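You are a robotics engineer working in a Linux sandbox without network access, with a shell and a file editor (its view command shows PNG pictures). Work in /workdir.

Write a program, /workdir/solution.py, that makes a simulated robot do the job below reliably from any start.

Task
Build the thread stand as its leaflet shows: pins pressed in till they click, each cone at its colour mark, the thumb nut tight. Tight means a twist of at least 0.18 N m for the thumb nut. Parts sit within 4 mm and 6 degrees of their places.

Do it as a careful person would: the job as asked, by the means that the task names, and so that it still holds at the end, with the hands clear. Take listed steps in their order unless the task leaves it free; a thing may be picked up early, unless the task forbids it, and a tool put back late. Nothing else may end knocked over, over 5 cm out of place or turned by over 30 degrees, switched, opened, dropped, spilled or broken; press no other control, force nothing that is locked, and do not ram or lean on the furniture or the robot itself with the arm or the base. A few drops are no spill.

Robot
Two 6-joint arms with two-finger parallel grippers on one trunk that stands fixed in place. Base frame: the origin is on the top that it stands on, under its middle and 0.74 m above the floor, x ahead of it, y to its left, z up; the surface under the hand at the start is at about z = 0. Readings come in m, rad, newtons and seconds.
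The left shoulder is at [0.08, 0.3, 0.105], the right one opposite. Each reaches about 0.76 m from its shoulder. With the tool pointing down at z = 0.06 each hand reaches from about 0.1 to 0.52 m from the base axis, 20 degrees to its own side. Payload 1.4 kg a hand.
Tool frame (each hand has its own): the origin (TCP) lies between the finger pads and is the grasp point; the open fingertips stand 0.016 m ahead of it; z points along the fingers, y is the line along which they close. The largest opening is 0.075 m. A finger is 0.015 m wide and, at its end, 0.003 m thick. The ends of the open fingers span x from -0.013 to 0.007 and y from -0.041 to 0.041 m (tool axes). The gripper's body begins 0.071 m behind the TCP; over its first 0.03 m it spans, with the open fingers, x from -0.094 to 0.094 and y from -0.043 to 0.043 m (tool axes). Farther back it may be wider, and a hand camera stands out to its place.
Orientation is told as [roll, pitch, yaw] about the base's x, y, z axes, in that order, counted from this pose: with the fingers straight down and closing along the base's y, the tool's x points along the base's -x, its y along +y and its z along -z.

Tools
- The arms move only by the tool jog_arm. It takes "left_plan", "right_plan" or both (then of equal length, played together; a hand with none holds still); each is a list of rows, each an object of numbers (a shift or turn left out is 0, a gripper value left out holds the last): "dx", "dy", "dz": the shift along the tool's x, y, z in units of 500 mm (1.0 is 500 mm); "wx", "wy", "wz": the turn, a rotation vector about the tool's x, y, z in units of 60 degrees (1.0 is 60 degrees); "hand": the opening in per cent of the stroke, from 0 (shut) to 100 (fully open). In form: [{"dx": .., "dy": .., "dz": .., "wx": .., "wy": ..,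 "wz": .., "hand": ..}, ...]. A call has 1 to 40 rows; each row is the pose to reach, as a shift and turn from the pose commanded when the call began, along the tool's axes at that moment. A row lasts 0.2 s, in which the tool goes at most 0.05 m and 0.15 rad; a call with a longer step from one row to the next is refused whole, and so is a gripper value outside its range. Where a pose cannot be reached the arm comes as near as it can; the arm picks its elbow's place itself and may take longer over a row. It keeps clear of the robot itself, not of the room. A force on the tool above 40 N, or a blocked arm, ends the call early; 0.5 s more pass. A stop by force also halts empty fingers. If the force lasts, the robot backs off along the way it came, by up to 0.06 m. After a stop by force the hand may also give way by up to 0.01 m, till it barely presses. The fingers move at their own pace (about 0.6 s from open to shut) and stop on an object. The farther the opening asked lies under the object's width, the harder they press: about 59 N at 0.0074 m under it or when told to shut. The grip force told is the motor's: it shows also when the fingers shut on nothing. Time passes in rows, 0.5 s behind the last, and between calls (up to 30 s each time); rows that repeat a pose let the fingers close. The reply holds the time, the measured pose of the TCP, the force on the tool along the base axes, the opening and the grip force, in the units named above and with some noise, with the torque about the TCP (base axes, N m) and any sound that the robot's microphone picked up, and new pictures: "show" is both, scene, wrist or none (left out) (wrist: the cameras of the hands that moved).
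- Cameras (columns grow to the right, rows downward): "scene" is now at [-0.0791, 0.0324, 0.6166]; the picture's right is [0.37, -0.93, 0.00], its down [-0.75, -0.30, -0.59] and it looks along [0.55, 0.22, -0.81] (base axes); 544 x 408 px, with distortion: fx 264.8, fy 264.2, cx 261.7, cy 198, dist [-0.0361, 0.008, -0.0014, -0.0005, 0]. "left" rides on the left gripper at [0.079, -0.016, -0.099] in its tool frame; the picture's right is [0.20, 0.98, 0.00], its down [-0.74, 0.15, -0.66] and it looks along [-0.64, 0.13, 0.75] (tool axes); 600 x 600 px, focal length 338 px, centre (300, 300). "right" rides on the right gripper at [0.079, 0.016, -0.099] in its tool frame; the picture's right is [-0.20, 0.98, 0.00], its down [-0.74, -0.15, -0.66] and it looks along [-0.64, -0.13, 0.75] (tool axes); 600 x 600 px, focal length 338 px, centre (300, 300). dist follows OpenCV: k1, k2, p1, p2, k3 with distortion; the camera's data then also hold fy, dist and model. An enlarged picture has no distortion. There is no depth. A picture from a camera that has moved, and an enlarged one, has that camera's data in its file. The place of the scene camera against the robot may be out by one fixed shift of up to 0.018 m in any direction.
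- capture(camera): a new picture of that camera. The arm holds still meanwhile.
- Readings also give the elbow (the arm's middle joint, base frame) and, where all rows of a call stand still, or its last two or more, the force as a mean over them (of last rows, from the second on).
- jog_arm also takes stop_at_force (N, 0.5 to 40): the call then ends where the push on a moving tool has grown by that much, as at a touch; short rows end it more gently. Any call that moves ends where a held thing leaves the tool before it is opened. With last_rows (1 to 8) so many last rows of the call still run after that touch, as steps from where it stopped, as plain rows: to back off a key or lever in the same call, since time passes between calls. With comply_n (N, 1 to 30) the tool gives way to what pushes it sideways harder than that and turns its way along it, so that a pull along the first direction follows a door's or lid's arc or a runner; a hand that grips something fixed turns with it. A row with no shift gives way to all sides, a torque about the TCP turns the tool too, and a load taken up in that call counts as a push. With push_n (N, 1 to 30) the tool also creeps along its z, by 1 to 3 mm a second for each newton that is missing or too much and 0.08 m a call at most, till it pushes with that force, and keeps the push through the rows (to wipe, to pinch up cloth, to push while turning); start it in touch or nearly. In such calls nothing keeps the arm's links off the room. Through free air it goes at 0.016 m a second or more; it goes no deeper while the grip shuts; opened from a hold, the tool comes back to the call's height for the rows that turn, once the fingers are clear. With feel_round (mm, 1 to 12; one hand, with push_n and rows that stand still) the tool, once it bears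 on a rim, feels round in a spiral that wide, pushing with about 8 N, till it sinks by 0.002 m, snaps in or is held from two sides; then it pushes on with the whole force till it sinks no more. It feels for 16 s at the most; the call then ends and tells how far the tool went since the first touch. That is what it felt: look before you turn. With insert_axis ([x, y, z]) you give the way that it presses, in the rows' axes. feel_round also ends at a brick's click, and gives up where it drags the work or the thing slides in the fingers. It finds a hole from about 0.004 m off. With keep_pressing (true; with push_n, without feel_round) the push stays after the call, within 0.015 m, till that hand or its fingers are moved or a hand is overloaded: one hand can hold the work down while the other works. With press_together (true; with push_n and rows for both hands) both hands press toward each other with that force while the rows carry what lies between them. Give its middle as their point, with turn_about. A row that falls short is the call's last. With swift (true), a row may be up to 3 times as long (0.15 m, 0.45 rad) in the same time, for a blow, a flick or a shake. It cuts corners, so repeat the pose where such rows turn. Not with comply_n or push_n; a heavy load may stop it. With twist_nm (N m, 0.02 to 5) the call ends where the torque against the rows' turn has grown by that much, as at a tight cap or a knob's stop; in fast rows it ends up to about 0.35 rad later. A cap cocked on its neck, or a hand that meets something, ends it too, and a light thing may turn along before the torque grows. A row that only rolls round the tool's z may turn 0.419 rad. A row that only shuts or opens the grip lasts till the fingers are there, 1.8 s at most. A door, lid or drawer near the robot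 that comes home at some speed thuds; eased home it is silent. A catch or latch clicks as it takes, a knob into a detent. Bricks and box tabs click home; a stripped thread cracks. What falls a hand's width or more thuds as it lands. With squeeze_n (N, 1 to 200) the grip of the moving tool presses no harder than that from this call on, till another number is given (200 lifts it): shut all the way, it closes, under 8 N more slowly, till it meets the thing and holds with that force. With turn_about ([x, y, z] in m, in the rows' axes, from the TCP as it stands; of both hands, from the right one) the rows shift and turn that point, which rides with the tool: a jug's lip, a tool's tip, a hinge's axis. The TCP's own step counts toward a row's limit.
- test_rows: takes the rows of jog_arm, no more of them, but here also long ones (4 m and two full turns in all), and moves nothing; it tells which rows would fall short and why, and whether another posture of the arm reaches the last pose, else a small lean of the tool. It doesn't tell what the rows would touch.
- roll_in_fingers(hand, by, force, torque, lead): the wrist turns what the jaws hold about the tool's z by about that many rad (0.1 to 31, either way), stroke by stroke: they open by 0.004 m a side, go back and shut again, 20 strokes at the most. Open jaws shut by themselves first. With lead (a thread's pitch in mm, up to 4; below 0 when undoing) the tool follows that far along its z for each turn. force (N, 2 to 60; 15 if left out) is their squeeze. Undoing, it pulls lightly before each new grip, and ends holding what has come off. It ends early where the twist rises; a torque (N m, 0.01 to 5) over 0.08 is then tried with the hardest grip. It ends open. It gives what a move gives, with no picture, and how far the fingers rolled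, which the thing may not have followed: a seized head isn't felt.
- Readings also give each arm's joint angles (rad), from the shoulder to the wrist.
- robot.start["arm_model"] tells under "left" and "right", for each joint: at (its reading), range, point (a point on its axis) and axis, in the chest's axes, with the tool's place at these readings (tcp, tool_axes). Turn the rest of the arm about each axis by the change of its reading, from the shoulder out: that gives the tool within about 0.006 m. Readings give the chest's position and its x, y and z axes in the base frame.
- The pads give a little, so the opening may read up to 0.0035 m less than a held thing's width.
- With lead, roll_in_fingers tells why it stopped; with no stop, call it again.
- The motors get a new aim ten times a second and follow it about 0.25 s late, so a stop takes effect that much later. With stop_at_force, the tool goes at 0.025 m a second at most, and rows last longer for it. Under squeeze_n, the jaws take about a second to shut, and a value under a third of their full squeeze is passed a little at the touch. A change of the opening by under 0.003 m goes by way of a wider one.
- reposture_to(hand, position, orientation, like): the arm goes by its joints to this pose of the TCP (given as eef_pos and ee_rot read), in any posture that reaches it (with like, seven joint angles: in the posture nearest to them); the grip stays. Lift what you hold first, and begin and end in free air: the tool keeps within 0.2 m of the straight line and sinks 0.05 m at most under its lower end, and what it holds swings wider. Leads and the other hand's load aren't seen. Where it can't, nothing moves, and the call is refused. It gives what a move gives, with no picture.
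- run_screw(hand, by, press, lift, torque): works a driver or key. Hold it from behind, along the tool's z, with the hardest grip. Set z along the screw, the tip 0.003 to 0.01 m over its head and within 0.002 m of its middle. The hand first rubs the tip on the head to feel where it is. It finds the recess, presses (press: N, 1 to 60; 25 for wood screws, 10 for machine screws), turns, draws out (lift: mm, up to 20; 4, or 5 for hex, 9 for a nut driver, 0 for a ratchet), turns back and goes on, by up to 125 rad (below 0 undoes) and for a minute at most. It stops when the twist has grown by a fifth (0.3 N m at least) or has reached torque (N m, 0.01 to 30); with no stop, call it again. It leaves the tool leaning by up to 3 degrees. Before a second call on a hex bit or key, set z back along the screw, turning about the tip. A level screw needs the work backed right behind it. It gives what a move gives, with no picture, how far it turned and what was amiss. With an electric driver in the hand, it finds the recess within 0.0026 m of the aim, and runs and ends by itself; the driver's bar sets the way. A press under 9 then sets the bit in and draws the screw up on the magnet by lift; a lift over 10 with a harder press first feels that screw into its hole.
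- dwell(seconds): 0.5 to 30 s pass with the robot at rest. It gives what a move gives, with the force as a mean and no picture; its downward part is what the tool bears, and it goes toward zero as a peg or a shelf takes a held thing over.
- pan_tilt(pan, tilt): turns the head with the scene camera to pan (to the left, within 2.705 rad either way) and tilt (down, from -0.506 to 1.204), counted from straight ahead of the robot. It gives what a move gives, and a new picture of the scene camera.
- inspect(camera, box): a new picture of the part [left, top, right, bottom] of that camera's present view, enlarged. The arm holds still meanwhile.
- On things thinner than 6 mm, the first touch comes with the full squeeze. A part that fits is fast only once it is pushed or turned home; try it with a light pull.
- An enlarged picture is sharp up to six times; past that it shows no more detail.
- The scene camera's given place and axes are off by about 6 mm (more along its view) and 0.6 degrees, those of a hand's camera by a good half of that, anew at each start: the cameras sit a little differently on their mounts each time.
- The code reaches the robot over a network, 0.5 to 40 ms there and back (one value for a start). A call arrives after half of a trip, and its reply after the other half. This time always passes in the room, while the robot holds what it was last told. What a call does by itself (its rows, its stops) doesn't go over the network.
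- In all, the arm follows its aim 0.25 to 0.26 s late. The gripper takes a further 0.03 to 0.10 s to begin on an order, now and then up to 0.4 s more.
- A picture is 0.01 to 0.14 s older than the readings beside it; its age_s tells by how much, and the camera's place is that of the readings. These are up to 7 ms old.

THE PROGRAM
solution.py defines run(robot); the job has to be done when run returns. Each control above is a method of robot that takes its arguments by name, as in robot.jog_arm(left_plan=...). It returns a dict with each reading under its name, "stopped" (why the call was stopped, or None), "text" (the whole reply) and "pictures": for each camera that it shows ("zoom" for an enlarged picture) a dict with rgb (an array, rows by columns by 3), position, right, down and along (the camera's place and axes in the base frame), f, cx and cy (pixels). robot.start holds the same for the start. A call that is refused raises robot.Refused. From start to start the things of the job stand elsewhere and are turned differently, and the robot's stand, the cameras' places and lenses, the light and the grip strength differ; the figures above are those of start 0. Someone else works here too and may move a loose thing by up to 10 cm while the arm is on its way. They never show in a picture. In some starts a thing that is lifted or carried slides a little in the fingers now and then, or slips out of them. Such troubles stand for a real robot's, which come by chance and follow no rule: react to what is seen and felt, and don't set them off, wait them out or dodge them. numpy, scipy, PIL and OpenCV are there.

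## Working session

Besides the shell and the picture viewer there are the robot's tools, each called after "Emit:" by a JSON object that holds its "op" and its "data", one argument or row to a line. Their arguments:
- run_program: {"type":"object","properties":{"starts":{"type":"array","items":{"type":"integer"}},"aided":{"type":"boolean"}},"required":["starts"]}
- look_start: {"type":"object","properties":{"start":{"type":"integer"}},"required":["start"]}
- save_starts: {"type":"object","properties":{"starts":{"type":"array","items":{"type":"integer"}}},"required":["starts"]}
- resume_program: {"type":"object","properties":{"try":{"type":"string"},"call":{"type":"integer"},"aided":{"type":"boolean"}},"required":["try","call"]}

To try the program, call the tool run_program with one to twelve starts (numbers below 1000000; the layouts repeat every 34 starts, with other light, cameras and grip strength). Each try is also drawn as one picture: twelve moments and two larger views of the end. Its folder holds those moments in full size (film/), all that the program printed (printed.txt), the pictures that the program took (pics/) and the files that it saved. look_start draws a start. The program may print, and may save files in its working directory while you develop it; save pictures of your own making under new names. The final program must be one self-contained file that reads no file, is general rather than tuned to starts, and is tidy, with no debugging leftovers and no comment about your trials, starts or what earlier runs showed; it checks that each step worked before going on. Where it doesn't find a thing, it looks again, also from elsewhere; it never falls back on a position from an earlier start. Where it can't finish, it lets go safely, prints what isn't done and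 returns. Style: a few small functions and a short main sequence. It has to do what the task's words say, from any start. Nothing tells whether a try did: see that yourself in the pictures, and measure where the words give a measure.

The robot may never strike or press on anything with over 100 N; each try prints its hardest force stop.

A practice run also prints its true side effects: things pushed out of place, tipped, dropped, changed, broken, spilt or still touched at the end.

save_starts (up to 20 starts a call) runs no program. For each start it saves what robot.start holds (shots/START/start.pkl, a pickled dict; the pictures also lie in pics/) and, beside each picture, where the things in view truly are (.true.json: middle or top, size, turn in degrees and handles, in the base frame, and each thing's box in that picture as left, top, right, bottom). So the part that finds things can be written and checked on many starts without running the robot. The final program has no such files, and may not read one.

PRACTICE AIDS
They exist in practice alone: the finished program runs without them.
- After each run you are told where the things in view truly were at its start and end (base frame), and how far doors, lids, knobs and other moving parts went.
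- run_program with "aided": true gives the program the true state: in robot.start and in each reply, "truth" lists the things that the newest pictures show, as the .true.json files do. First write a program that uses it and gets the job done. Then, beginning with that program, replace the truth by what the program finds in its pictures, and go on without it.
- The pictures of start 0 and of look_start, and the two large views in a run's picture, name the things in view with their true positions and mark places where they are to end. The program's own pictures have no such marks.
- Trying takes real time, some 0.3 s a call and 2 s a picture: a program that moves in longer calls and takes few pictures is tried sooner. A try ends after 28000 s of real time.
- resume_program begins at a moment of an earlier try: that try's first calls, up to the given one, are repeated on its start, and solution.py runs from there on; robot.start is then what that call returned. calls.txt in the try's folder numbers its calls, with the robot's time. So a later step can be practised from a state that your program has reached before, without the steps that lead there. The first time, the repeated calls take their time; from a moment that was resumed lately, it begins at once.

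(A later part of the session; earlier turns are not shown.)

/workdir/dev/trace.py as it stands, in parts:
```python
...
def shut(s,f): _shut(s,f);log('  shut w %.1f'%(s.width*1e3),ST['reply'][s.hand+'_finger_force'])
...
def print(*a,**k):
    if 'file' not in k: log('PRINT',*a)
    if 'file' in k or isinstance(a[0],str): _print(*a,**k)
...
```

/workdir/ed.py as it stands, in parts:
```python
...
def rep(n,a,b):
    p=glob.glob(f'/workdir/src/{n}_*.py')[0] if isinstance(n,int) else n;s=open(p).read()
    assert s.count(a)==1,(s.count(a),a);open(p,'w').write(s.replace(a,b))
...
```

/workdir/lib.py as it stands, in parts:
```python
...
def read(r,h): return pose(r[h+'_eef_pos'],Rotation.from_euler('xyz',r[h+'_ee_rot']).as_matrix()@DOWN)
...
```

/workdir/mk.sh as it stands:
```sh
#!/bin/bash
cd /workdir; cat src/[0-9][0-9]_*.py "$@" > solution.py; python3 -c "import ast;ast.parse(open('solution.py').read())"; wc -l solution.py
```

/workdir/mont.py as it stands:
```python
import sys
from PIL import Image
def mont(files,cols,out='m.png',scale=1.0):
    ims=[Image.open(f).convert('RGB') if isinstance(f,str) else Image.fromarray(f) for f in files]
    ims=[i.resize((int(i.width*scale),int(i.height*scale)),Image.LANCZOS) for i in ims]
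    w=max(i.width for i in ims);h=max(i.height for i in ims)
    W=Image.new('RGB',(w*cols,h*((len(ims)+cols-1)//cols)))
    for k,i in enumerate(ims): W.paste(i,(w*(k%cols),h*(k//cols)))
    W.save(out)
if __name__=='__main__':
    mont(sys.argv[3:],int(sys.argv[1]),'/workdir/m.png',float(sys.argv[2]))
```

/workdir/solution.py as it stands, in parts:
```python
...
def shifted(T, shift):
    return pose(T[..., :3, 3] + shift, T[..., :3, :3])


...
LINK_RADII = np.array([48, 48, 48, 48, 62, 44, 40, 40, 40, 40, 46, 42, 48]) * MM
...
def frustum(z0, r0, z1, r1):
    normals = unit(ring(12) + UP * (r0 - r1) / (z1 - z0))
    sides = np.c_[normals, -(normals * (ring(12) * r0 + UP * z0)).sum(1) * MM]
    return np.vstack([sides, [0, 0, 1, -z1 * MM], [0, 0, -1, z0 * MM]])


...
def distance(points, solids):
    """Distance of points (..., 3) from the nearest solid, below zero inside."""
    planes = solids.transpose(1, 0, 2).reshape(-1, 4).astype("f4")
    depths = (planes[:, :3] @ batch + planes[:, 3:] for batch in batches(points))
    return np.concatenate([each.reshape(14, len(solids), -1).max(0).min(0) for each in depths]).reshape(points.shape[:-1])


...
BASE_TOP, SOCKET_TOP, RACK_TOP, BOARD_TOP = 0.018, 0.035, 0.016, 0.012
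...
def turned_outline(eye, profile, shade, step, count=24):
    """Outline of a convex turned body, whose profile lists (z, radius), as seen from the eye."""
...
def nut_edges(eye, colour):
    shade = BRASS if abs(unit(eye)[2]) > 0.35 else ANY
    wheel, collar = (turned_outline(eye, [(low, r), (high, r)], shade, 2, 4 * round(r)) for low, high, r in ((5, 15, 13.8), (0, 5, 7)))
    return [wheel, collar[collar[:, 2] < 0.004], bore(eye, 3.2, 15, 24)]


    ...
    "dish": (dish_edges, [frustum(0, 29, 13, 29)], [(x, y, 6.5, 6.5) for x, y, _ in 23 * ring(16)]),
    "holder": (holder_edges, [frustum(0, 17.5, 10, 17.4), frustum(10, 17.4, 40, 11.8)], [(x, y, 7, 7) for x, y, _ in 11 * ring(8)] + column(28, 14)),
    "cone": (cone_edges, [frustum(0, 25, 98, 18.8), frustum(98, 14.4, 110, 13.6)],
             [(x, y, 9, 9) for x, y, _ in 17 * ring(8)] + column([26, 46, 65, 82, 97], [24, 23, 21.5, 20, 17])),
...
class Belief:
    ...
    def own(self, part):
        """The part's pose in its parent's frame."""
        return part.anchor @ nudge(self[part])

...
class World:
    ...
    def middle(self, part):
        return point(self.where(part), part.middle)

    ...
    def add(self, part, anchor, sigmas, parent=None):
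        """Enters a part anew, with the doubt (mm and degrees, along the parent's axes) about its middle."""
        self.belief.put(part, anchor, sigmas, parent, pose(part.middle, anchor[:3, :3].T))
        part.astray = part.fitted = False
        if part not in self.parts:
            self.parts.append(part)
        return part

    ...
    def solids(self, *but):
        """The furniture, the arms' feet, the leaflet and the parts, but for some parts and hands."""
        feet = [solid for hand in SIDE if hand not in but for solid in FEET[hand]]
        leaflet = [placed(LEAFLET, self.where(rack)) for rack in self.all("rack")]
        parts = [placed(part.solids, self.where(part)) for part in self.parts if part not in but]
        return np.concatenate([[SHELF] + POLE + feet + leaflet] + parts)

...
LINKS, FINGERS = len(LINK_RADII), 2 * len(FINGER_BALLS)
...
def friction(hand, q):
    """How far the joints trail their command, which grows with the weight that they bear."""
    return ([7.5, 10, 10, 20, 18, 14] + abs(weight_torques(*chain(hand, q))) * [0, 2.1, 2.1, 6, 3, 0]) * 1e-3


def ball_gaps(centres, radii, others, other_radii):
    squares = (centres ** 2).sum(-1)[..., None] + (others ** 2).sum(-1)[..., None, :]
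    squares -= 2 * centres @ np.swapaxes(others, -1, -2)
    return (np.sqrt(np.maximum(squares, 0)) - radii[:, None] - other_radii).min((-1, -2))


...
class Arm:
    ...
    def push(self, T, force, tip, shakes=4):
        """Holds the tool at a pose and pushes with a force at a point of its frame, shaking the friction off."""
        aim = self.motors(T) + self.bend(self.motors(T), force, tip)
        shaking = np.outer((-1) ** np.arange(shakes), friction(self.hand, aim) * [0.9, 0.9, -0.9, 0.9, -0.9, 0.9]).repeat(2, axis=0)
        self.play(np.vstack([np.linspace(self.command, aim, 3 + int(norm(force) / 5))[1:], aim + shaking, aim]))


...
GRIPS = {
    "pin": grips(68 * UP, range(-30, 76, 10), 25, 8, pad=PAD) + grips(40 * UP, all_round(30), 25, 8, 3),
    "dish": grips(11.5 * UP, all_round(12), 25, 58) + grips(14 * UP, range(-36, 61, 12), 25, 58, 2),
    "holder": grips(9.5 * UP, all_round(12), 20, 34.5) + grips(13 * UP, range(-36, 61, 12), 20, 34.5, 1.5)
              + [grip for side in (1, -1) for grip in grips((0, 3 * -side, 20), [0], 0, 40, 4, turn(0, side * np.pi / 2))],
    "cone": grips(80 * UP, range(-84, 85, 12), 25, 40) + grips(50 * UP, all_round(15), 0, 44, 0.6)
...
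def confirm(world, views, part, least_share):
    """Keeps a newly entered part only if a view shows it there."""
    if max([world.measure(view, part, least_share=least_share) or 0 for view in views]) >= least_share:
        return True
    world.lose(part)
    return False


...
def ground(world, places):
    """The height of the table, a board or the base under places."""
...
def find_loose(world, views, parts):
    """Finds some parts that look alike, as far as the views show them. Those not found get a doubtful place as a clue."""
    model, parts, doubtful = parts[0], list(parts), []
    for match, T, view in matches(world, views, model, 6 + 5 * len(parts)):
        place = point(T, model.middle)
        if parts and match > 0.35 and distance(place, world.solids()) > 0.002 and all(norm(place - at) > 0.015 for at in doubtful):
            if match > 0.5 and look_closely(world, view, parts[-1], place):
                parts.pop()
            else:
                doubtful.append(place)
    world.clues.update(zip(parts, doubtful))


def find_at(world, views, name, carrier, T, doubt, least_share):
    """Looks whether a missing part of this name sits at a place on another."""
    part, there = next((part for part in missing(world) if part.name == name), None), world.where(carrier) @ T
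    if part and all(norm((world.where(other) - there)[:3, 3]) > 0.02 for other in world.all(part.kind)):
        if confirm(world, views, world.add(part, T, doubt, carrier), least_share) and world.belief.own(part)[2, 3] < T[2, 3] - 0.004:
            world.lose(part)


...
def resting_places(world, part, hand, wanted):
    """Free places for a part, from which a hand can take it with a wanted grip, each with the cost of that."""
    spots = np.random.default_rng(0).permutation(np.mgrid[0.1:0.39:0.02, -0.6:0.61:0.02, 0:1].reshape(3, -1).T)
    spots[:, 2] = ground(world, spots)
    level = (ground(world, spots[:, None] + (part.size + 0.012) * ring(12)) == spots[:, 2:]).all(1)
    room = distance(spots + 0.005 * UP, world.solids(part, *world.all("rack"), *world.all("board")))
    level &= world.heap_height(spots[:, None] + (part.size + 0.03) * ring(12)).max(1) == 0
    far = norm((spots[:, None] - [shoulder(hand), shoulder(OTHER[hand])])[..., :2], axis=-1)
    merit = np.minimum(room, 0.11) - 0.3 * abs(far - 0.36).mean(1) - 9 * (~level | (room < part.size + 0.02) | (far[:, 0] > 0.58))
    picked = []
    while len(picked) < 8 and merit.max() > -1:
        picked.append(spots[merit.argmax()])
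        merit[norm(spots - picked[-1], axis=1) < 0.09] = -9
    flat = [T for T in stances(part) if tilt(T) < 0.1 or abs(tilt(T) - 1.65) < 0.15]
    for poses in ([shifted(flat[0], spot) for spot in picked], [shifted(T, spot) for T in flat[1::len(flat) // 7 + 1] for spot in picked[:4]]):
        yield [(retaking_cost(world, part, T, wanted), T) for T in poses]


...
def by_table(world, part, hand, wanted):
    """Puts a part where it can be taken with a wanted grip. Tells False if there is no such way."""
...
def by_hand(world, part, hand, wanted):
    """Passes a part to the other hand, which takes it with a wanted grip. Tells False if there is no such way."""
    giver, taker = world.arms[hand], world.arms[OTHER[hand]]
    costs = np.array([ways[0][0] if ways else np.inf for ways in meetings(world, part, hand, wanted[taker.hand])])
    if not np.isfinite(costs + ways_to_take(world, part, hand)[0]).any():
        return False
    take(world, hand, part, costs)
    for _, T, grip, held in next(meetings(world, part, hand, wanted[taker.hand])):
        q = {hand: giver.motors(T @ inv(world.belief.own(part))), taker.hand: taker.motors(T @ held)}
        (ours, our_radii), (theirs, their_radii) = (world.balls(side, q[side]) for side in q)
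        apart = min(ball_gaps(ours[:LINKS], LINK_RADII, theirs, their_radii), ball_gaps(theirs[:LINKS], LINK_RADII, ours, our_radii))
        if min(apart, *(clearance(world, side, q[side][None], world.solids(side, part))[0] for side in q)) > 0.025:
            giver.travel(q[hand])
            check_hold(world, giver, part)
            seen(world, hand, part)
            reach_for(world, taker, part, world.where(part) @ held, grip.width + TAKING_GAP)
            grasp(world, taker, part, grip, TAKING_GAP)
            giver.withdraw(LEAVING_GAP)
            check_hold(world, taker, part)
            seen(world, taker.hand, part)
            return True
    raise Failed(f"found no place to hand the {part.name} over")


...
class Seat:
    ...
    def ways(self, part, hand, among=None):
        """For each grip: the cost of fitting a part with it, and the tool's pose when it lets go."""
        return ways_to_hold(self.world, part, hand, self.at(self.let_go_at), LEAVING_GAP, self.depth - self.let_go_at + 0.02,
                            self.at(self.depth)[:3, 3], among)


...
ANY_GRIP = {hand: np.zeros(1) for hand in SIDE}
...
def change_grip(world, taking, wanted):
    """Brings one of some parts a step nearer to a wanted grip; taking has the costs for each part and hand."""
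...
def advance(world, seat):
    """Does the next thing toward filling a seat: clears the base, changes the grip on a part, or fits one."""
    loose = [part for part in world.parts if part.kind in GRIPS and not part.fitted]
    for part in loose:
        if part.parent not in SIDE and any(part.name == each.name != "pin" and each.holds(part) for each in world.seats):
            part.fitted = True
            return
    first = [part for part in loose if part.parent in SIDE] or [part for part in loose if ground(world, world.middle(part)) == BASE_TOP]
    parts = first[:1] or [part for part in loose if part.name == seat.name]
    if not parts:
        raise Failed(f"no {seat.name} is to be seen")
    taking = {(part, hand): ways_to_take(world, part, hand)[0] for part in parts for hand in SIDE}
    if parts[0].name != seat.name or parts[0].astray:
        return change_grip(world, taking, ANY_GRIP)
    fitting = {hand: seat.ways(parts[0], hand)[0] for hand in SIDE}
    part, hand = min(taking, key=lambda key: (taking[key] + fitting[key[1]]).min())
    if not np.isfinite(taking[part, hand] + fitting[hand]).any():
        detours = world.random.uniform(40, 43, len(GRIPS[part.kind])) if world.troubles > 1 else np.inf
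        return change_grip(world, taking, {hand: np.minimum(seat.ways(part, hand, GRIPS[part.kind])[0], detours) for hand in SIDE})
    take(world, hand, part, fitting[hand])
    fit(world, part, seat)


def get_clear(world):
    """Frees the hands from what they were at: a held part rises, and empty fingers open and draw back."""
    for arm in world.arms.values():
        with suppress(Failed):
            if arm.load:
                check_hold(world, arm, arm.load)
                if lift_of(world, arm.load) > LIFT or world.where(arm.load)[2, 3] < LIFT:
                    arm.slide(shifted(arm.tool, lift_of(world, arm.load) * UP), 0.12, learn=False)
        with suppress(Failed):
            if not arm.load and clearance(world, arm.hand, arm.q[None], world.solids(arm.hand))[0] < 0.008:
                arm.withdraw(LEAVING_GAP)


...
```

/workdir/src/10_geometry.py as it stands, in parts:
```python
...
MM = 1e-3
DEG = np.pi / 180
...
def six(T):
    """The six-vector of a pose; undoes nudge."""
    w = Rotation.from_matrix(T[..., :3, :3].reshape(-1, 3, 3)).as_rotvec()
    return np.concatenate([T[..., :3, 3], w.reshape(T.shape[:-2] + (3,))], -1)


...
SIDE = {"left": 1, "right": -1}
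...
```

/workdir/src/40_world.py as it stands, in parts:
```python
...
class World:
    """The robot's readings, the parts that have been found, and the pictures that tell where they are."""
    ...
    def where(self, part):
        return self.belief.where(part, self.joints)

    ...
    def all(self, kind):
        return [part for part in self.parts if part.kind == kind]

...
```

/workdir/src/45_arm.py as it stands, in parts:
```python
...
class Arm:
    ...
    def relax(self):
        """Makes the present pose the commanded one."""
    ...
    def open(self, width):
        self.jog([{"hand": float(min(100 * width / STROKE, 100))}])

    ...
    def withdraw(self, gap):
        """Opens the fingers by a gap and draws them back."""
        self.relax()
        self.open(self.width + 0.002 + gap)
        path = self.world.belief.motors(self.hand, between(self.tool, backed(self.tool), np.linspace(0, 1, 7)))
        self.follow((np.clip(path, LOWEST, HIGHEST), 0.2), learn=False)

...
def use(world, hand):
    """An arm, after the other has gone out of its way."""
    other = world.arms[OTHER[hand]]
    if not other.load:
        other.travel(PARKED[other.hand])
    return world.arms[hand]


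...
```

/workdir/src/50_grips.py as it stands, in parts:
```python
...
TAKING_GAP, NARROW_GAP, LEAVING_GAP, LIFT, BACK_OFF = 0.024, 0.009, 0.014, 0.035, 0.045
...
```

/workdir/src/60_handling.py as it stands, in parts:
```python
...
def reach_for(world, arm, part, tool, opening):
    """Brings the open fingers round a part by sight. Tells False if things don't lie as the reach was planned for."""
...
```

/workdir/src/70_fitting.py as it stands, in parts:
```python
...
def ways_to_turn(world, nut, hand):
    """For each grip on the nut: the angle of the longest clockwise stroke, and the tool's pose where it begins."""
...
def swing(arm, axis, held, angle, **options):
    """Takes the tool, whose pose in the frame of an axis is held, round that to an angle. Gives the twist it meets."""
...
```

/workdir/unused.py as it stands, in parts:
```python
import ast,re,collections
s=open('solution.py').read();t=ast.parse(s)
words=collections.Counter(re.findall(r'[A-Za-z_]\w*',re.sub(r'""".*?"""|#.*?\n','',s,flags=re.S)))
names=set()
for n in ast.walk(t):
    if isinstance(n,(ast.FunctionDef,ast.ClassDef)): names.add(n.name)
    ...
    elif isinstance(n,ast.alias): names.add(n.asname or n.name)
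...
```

```bash
cd /workdir && cat snap.py lib.py ed.py; ls dev; for n in 58 60 62 84; do tail -1 runs/027_start$n/calls.txt; ls runs/027_start$n/ov/*.pkl | tail -1; done; awk '$1>1500' runs/027_start58/log.txt | grep -vE "see#.*(base|mast)" | cut -c1-140 | sed 's/  */ /g' | tail -42
```

```text
import lib
from lib import *
def load(run,n):
    d=f'/workdir/runs/{run}/ov/{n:03d}';S=pickle.load(open(d+'.pkl','rb'))
    class R: start=pickle.load(open('/workdir/shots/0/start.pkl','rb'))
    W=World(R);B=W.belief;ob=lambda i:W.kit[i] if isinstance(i,int) else i
    W.joints,W.widths,W.mounts,B.x,B.last_seen_from=S['joints'],S['widths'],S['mounts'],S['x'],S['last'];B.slots={ob(k):x for k,x in S['slots'].items()}
    L=np.zeros((len(B.x),)*2);L[np.tril_indices(len(L))]=S['L'];B.P=L@L.T;W.parts=[ob(i) for i in S['parts']]
    for p,(a,b,c,e) in zip(W.kit,S['kit']): p.parent,p.anchor,p.astray,p.fitted=ob(a),b,c,e
    W.pictures={k:{**x,'rgb':np.zeros(x['rgb'],'u1')} for k,x in S['pics'].items()}
    for a in W.arms.values(): a.command=a.q.copy()
    return W,W.view(S['name'],{**S['pic'],'rgb':cv2.imread(d+'_raw.jpg')[...,::-1].copy()})
def draw(W,v,p,P=None,im=None,c=(0,255,0)):
    im=(255*(np.arange(256)/255)**.75).astype('u1')[v.rgb] if im is None else im
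    P=W.belief.where(p,v.joints) if P is None else P;T=inv(W.belief.camera(v))@P;rows=p.edges(inv(T)[:3,3]);rows=rows[W.in_sight(v,p)(carry(P,rows[:,:3]))]
    dots(im,v.pixels(carry(T,rows[:,:3])),c);return im
import glob,pickle,time,json,sys
for f in sorted(glob.glob('/workdir/src/[0-9][0-9]_*.py')):
    exec(compile(open(f).read(),f,'exec'))
from mont import mont
np.set_printoptions(precision=2,suppress=True,linewidth=200)
def read(r,h): return pose(r[h+'_eef_pos'],Rotation.from_euler('xyz',r[h+'_ee_rot']).as_matrix()@DOWN)
def dots(im,px,c=(255,0,0),k=1):
    for u in np.asarray(px).reshape(-1,2): cv2.circle(im,(int((u[0]*k-.5)*16),int((u[1]*k-.5)*16)),12,c,-1,cv2.LINE_AA,4)
MD=np.repeat([MM,DEG],3)
import glob
def rep(n,a,b):
    p=glob.glob(f'/workdir/src/{n}_*.py')[0] if isinstance(n,int) else n;s=open(p).read()
    assert s.count(a)==1,(s.count(a),a);open(p,'w').write(s.replace(a,b))
def cut(n,a,z,b):
    "replace from a up to (not including) z; z=None: to the end"
    p=glob.glob(f'/workdir/src/{n}_*.py')[0] if isinstance(n,int) else n;s=open(p).read()
    assert s.count(a)==1,(s.count(a),a);i=s.index(a);j=len(s) if z is None else s.index(z,i+1);open(p,'w').write(s[:i]+b+s[j:])
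exp_guard.py
half.py
strip.py
t1.py
t2.py
t3.py
t4.py
top.py
trace.py
884 1571.5 s inspect
runs/027_start58/ov/315.pkl
864 1648.8 s inspect
runs/027_start60/ov/298.pkl
809 1477.0 s inspect
runs/027_start62/ov/286.pkl
963 1717.9 s inspect
runs/027_start84/ov/336.pkl
1503.9 shut w 26.6 40.7
1507.6 swing -80 0.13 [] w 26.6
1513.8 shut w 26.9 43.7
1517.5 swing -80 0.09 [] w 26.9
1523.4 shut w 26.2 42.4
1528.5 ! stopped stopped in row 14 (left hand): the torque grew by the amount asked; the commanded pose is now the measured one
1528.5 ! stopped in row 14 (left hand) the torque grew by the amount asked; the commanded pose is now the measured one
1529.3 swing -80 inf [] w 26.2
1535.0 shut w 26.2 42.6
1536.4 ! stopped stopped in row 4 (left hand): the torque grew by the amount asked; the commanded pose is now the measured one
1536.4 ! stopped in row 4 (left hand) the torque grew by the amount asked; the commanded pose is now the measured one
1537.1 swing -80 inf [] w 26.2
1541.2 see#309 left bar share 0.76 of 29 d [-0.1 0.1 -0.2 -0.3 -0.6 -0.5]
1541.2 see#309 left nut share 0.96 of 57 d [-0. -0.3 0.4 -0. -0. 0. ]
1541.2 TIGHT []
1541.2 square_up
1541.2 travel right
1541.2 travel left
1545.2 see#310 scene bar share 0.93 of 161 d [ 0.3 0.3 0. -0. 1.1 -5.4]
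1545.2 reach_for right bar
1545.2 travel right
1551.0 see#311 right bar share 0.79 of 85 d [ 0.1 -0.4 0.2 0.4 0.1 -0.1]
1551.0 see#312 scene bar share 0.94 of 158 d [ 0.1 0.1 0. -0. 0. 0. ]
1556.1 approach miss [ 1.3 0.8 -1.3] lead [ 9.2 19.9 24.6 -35.7 -17. 12.3]
1556.1 see#313 right bar share 0.95 of 65 d [-0.2 -0.1 -0.2 -0. -0. -0. ]
1556.1 see#314 scene bar share 0.95 of 138 d [ 0. 0. -0. 0.1 0. 0. ]
1558.8 slide [ 1.4 13. -18. ] miss [-0. -0.3 1.5] lead [ 9.6 23.5 10.1 -22.7 -19.8 4.3] F [2.6 0.1 4.7] w 42.0
1561.1 shut w 17.5 14.0
1564.3 slide [ 6.8 -0.4 0. ] miss [ 0.2 0.6 -0.7] lead [ -7.2 27.4 -29.8 31.9 30.3 -22.5] F [-10.9 -9.9 -9.1] w 17.5
1568.0 travel left
1568.0 travel right
1571.5 see#315 scene bar share 0.93 of 162 d [ 0.4 -0.1 -0. 0. 0.2 2.4]
1571.5 TIGHT squared -1.3 []
1571.5 PRINT The thread stand is built.
1571.5 travel left
1571.5 travel right
```

```bash
cd /workdir && cat > mkundo.py <<'E'
import sys,base64,zlib
blob=base64.b64encode(zlib.compress(open(sys.argv[1],'rb').read())).decode()
open('dev/undo.py','w').write('''
import pickle,base64,zlib
BLOB="%s"
def run(robot):
    S=pickle.loads(zlib.decompress(base64.b64decode(BLOB)))
    r=robot.dwell(seconds=0.5);r['pictures']={c:robot.capture(camera=c)['pictures'][c] for c in('scene','left','right')}
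    class R:
        start=r;Refused=robot.Refused
        def __getattr__(s,k): return getattr(robot,k)
    W=world=World(R());B=W.belief;ob=lambda i:W.kit[i] if isinstance(i,int) else i
    W.mounts,B.x,B.last_seen_from=S['mounts'],S['x'],S['last'];B.slots={ob(k):x for k,x in S['slots'].items()}
    L=np.zeros((len(B.x),)*2);L[np.tril_indices(len(L))]=S['L'];B.P=L@L.T;W.parts=[ob(i) for i in S['parts']]
    for p,(a,b,c,e) in zip(W.kit,S['kit']): p.parent,p.anchor,p.astray,p.fitted=ob(a),b,c,e
    for a in W.arms.values(): a.relax()
    nut,width=world.all("nut")[0],0.028
    sweep,tool,hand=max((way for hand in SIDE for way in ways_to_turn(world,nut,hand)),key=lambda way:way[0])
    arm,held=use(world,hand),inv(world.where(nut))@tool
    reach_for(world,arm,nut,tool,width+TAKING_GAP);ax=world.where(nut)
    for mode in('open','shut'):
        swing(arm,ax,held,-60*DEG);swing(arm,ax,held,-55*DEG)
        if mode=='shut': arm.shut(45)
        out=[]
        for a in list(np.arange(-54,-36,1.0))+list(np.arange(-36,-10,3.0)):
            t=swing(arm,ax,held,a*DEG);out.append('%%.0f:%%.2f'%%(six(arm.tool@inv(ax@held))[5]/DEG+55,t))
        print(mode,'w %%.1f'%%(arm.width/MM),' '.join(out))
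    arm.withdraw(LEAVING_GAP)
'''%blob)
E
python3 mkundo.py runs/027_start58/ov/315.pkl && ./mk.sh dev/undo.py
```

```text
2330 solution.py
```

Emit:
{"op": "resume_program", "data": {
  "try": "027_start58",
  "call": 884
}}

```text
start 58: the program ran to its end; ended at 1650 s after 75 calls; force stops 0; side effects: none; picture: runs/028_start58/film.png
truly, at the start (base frame, m): thread stand base middle [0.347, 0.263, 0.018], turned -91.0 degrees; cone dish middle [0.136, 0.69, 0.007], turned -64.0 degrees; cone holder middle [0.26, -0.243, 0.02], turned 65.0 degrees; yellow thread cone middle [0.439, 0.598, 0.067], turned 82.0 degrees; cone dish middle [0.069, 0.51, 0.007], turned 68.0 degrees; cone holder middle [0.171, -0.044, 0.02], turned -30.0 degrees; green thread cone middle [0.284, 0.676, 0.067], turned -157.0 degrees; cone dish middle [0.21, 0.292, 0.007], turned -68.0 degrees; cone holder middle [0.234, -0.143, 0.036], turned -126.0 degrees; red thread cone middle [0.456, 0.693, 0.067], turned -148.0 degrees; cone dish middle [0.347, 0.491, 0.019], turned 32.0 degrees; cone holder middle [0.33, -0.043, 0.036], turned 32.0 degrees; blue thread cone middle [0.485, 0.507, 0.067], turned -93.0 degrees; steel mast middle [0.48, -0.155, 0.117], turned -90.0 degrees; thread guide bar middle [0.37, 0.032, 0.028], turned 0.0 degrees; spool pin middle [0.405, -0.02, 0.052], turned 90.0 degrees
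truly, at the end (base frame, m): thread stand base middle [0.347, 0.263, 0.018], turned -91.0 degrees; cone dish middle [0.354, 0.212, 0.026], turned -110.0 degrees; yellow thread cone middle [0.356, 0.394, 0.078], turned 65.0 degrees; cone dish middle [0.356, 0.393, 0.026], turned -53.0 degrees; green thread cone middle [0.354, 0.316, 0.078], turned 167.0 degrees; cone dish middle [0.355, 0.316, 0.026], turned 12.0 degrees; red thread cone middle [0.354, 0.212, 0.078], turned 148.0 degrees; cone dish middle [0.353, 0.133, 0.026], turned 2.0 degrees; blue thread cone middle [0.353, 0.134, 0.078], turned -158.0 degrees; steel mast middle [0.355, 0.263, 0.12], turned -88.0 degrees; thread guide bar middle [0.355, 0.263, 0.216], turned -92.0 degrees; thumb nut middle [0.355, 0.263, 0.227], turned -98.0 degrees; thread stand leaflet middle [0.63, 0.227, 0.133], turned -89.0 degrees; folded yellow t-shirt middle [0.595, -0.07, 0.651], turned -89.0 degrees; folded blue t-shirt middle [0.605, -0.066, 0.63], turned -91.0 degrees; fittings board middle [0.37, -0.07, 0.012], turned -90.0 degrees
open w 52.2 1:-0.09 2:-0.14 3:-0.12 4:-0.13 5:-0.15 6:-0.12 7:-0.12 8:-0.14 9:-0.15 10:-0.11 11:-0.14 12:-0.15 13:-0.14 14:-0.14 15:-0.08 16:-0.12 17:-0.12 18:-0.08 19:-0.14 22:-0.14 24:-0.15 28:-0.09 30:-0.11 34:-0.06 37:-0.15 40:-0.11 42:-0.11
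shut w 26.6 1:-0.21 1:-0.30 2:-0.49 2:-0.49 3:-0.52 4:-0.52 5:-0.51 6:-0.51 7:-0.55 8:-0.50 9:-0.48 10:-0.46 11:-0.45 12:-0.44 13:-0.41 15:-0.39 15:-0.41 16:-0.43 18:-0.39 20:-0.38 24:-0.30 27:-0.27 30:-0.27 33:-0.24 36:-0.21 39:-0.18 42:-0.17
```

```bash
cd /workdir && cat > e.py <<'E'
from ed import *
rep(20,'''    return np.concatenate([each.reshape(14, len(solids), -1).max(0).min(0) for each in depths]).reshape(points.shape[:-1])
''','''    nearest = [each.reshape(14, len(solids), -1).max(0).min(0) for each in depths]
    return np.concatenate(nearest).reshape(points.shape[:-1])
''')
rep(25,'''    wheel, collar = (turned_outline(eye, [(low, r), (high, r)], shade, 2, 4 * round(r)) for low, high, r in ((5, 15, 13.8), (0, 5, 7)))
''','''    wheel, collar = (turned_outline(eye, [(low, r), (high, r)], shade, 2, 4 * round(r))
                     for low, high, r in ((5, 15, 13.8), (0, 5, 7)))
''')
rep(25,'''frustum(10, 17.4, 40, 11.8)], [(x, y, 7, 7)''','''frustum(10, 17.4, 40, 11.8)],
               [(x, y, 7, 7)''')
rep(45,'''        shaking = np.outer((-1) ** np.arange(shakes), friction(self.hand, aim) * [0.9, 0.9, -0.9, 0.9, -0.9, 0.9]).repeat(2, axis=0)
''','''        shake = friction(self.hand, aim) * [0.9, 0.9, -0.9, 0.9, -0.9, 0.9]
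        shaking = np.outer((-1) ** np.arange(shakes), shake).repeat(2, axis=0)
''')
rep(55,'''        if parts and match > 0.35 and distance(place, world.solids()) > 0.002 and all(norm(place - at) > 0.015 for at in doubtful):
''','''        untried = all(norm(place - at) > 0.015 for at in doubtful)
        if parts and untried and match > 0.35 and distance(place, world.solids()) > 0.002:
''')
rep(55,'''        if confirm(world, views, world.add(part, T, doubt, carrier), least_share) and world.belief.own(part)[2, 3] < T[2, 3] - 0.004:
''','''        world.add(part, T, doubt, carrier)
        if confirm(world, views, part, least_share) and world.belief.own(part)[2, 3] < T[2, 3] - 0.004:
''')
rep(60,'''    for poses in ([shifted(flat[0], spot) for spot in picked], [shifted(T, spot) for T in flat[1::len(flat) // 7 + 1] for spot in picked[:4]]):
''','''    for poses in ([shifted(flat[0], spot) for spot in picked],
                  [shifted(T, spot) for T in flat[1::len(flat) // 7 + 1] for spot in picked[:4]]):
''')
rep(60,'''        apart = min(ball_gaps(ours[:LINKS], LINK_RADII, theirs, their_radii), ball_gaps(theirs[:LINKS], LINK_RADII, ours, our_radii))
''','''        apart = min(ball_gaps(ours[:LINKS], LINK_RADII, theirs, their_radii),
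                    ball_gaps(theirs[:LINKS], LINK_RADII, ours, our_radii))
''')
rep(80,'''    first = [part for part in loose if part.parent in SIDE] or [part for part in loose if ground(world, world.middle(part)) == BASE_TOP]
    parts = first[:1] or [part for part in loose if part.name == seat.name]
''','''    held = [part for part in loose if part.parent in SIDE]
    in_the_way = [part for part in loose if ground(world, world.middle(part)) == BASE_TOP]
    parts = (held + in_the_way)[:1] or [part for part in loose if part.name == seat.name]
''')
rep(80,'''        return change_grip(world, taking, {hand: np.minimum(seat.ways(part, hand, GRIPS[part.kind])[0], detours) for hand in SIDE})
''','''        wanted = {hand: np.minimum(seat.ways(part, hand, GRIPS[part.kind])[0], detours) for hand in SIDE}
        return change_grip(world, taking, wanted)
''')
rep(80,'''    for arm in world.arms.values():
        with suppress(Failed):
            if arm.load:
                by_table(world, arm.load, arm.hand, ANY_GRIP)
''','''    for arm in list(world.arms.values()) * 3:
        with suppress(Failed, world.robot.Refused):
            if arm.load:
                by_table(world, arm.load, arm.hand, ANY_GRIP)
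''')
E
python3 e.py && ./mk.sh && python3 unused.py | tail -2 && rm -rf bak/src_029 && cp -r src bak/src_029 && md5sum solution.py && python3 -c "import solution"
```

```text
2314 solution.py
longest line 130 []
longest fn [(25, 'guesses'), (26, 'tighten'), (27, 'take_in'), (33, 'fit_edges'), (38, 'route')]
7af66a664ede3c64856fd9f14c83b230  solution.py
```

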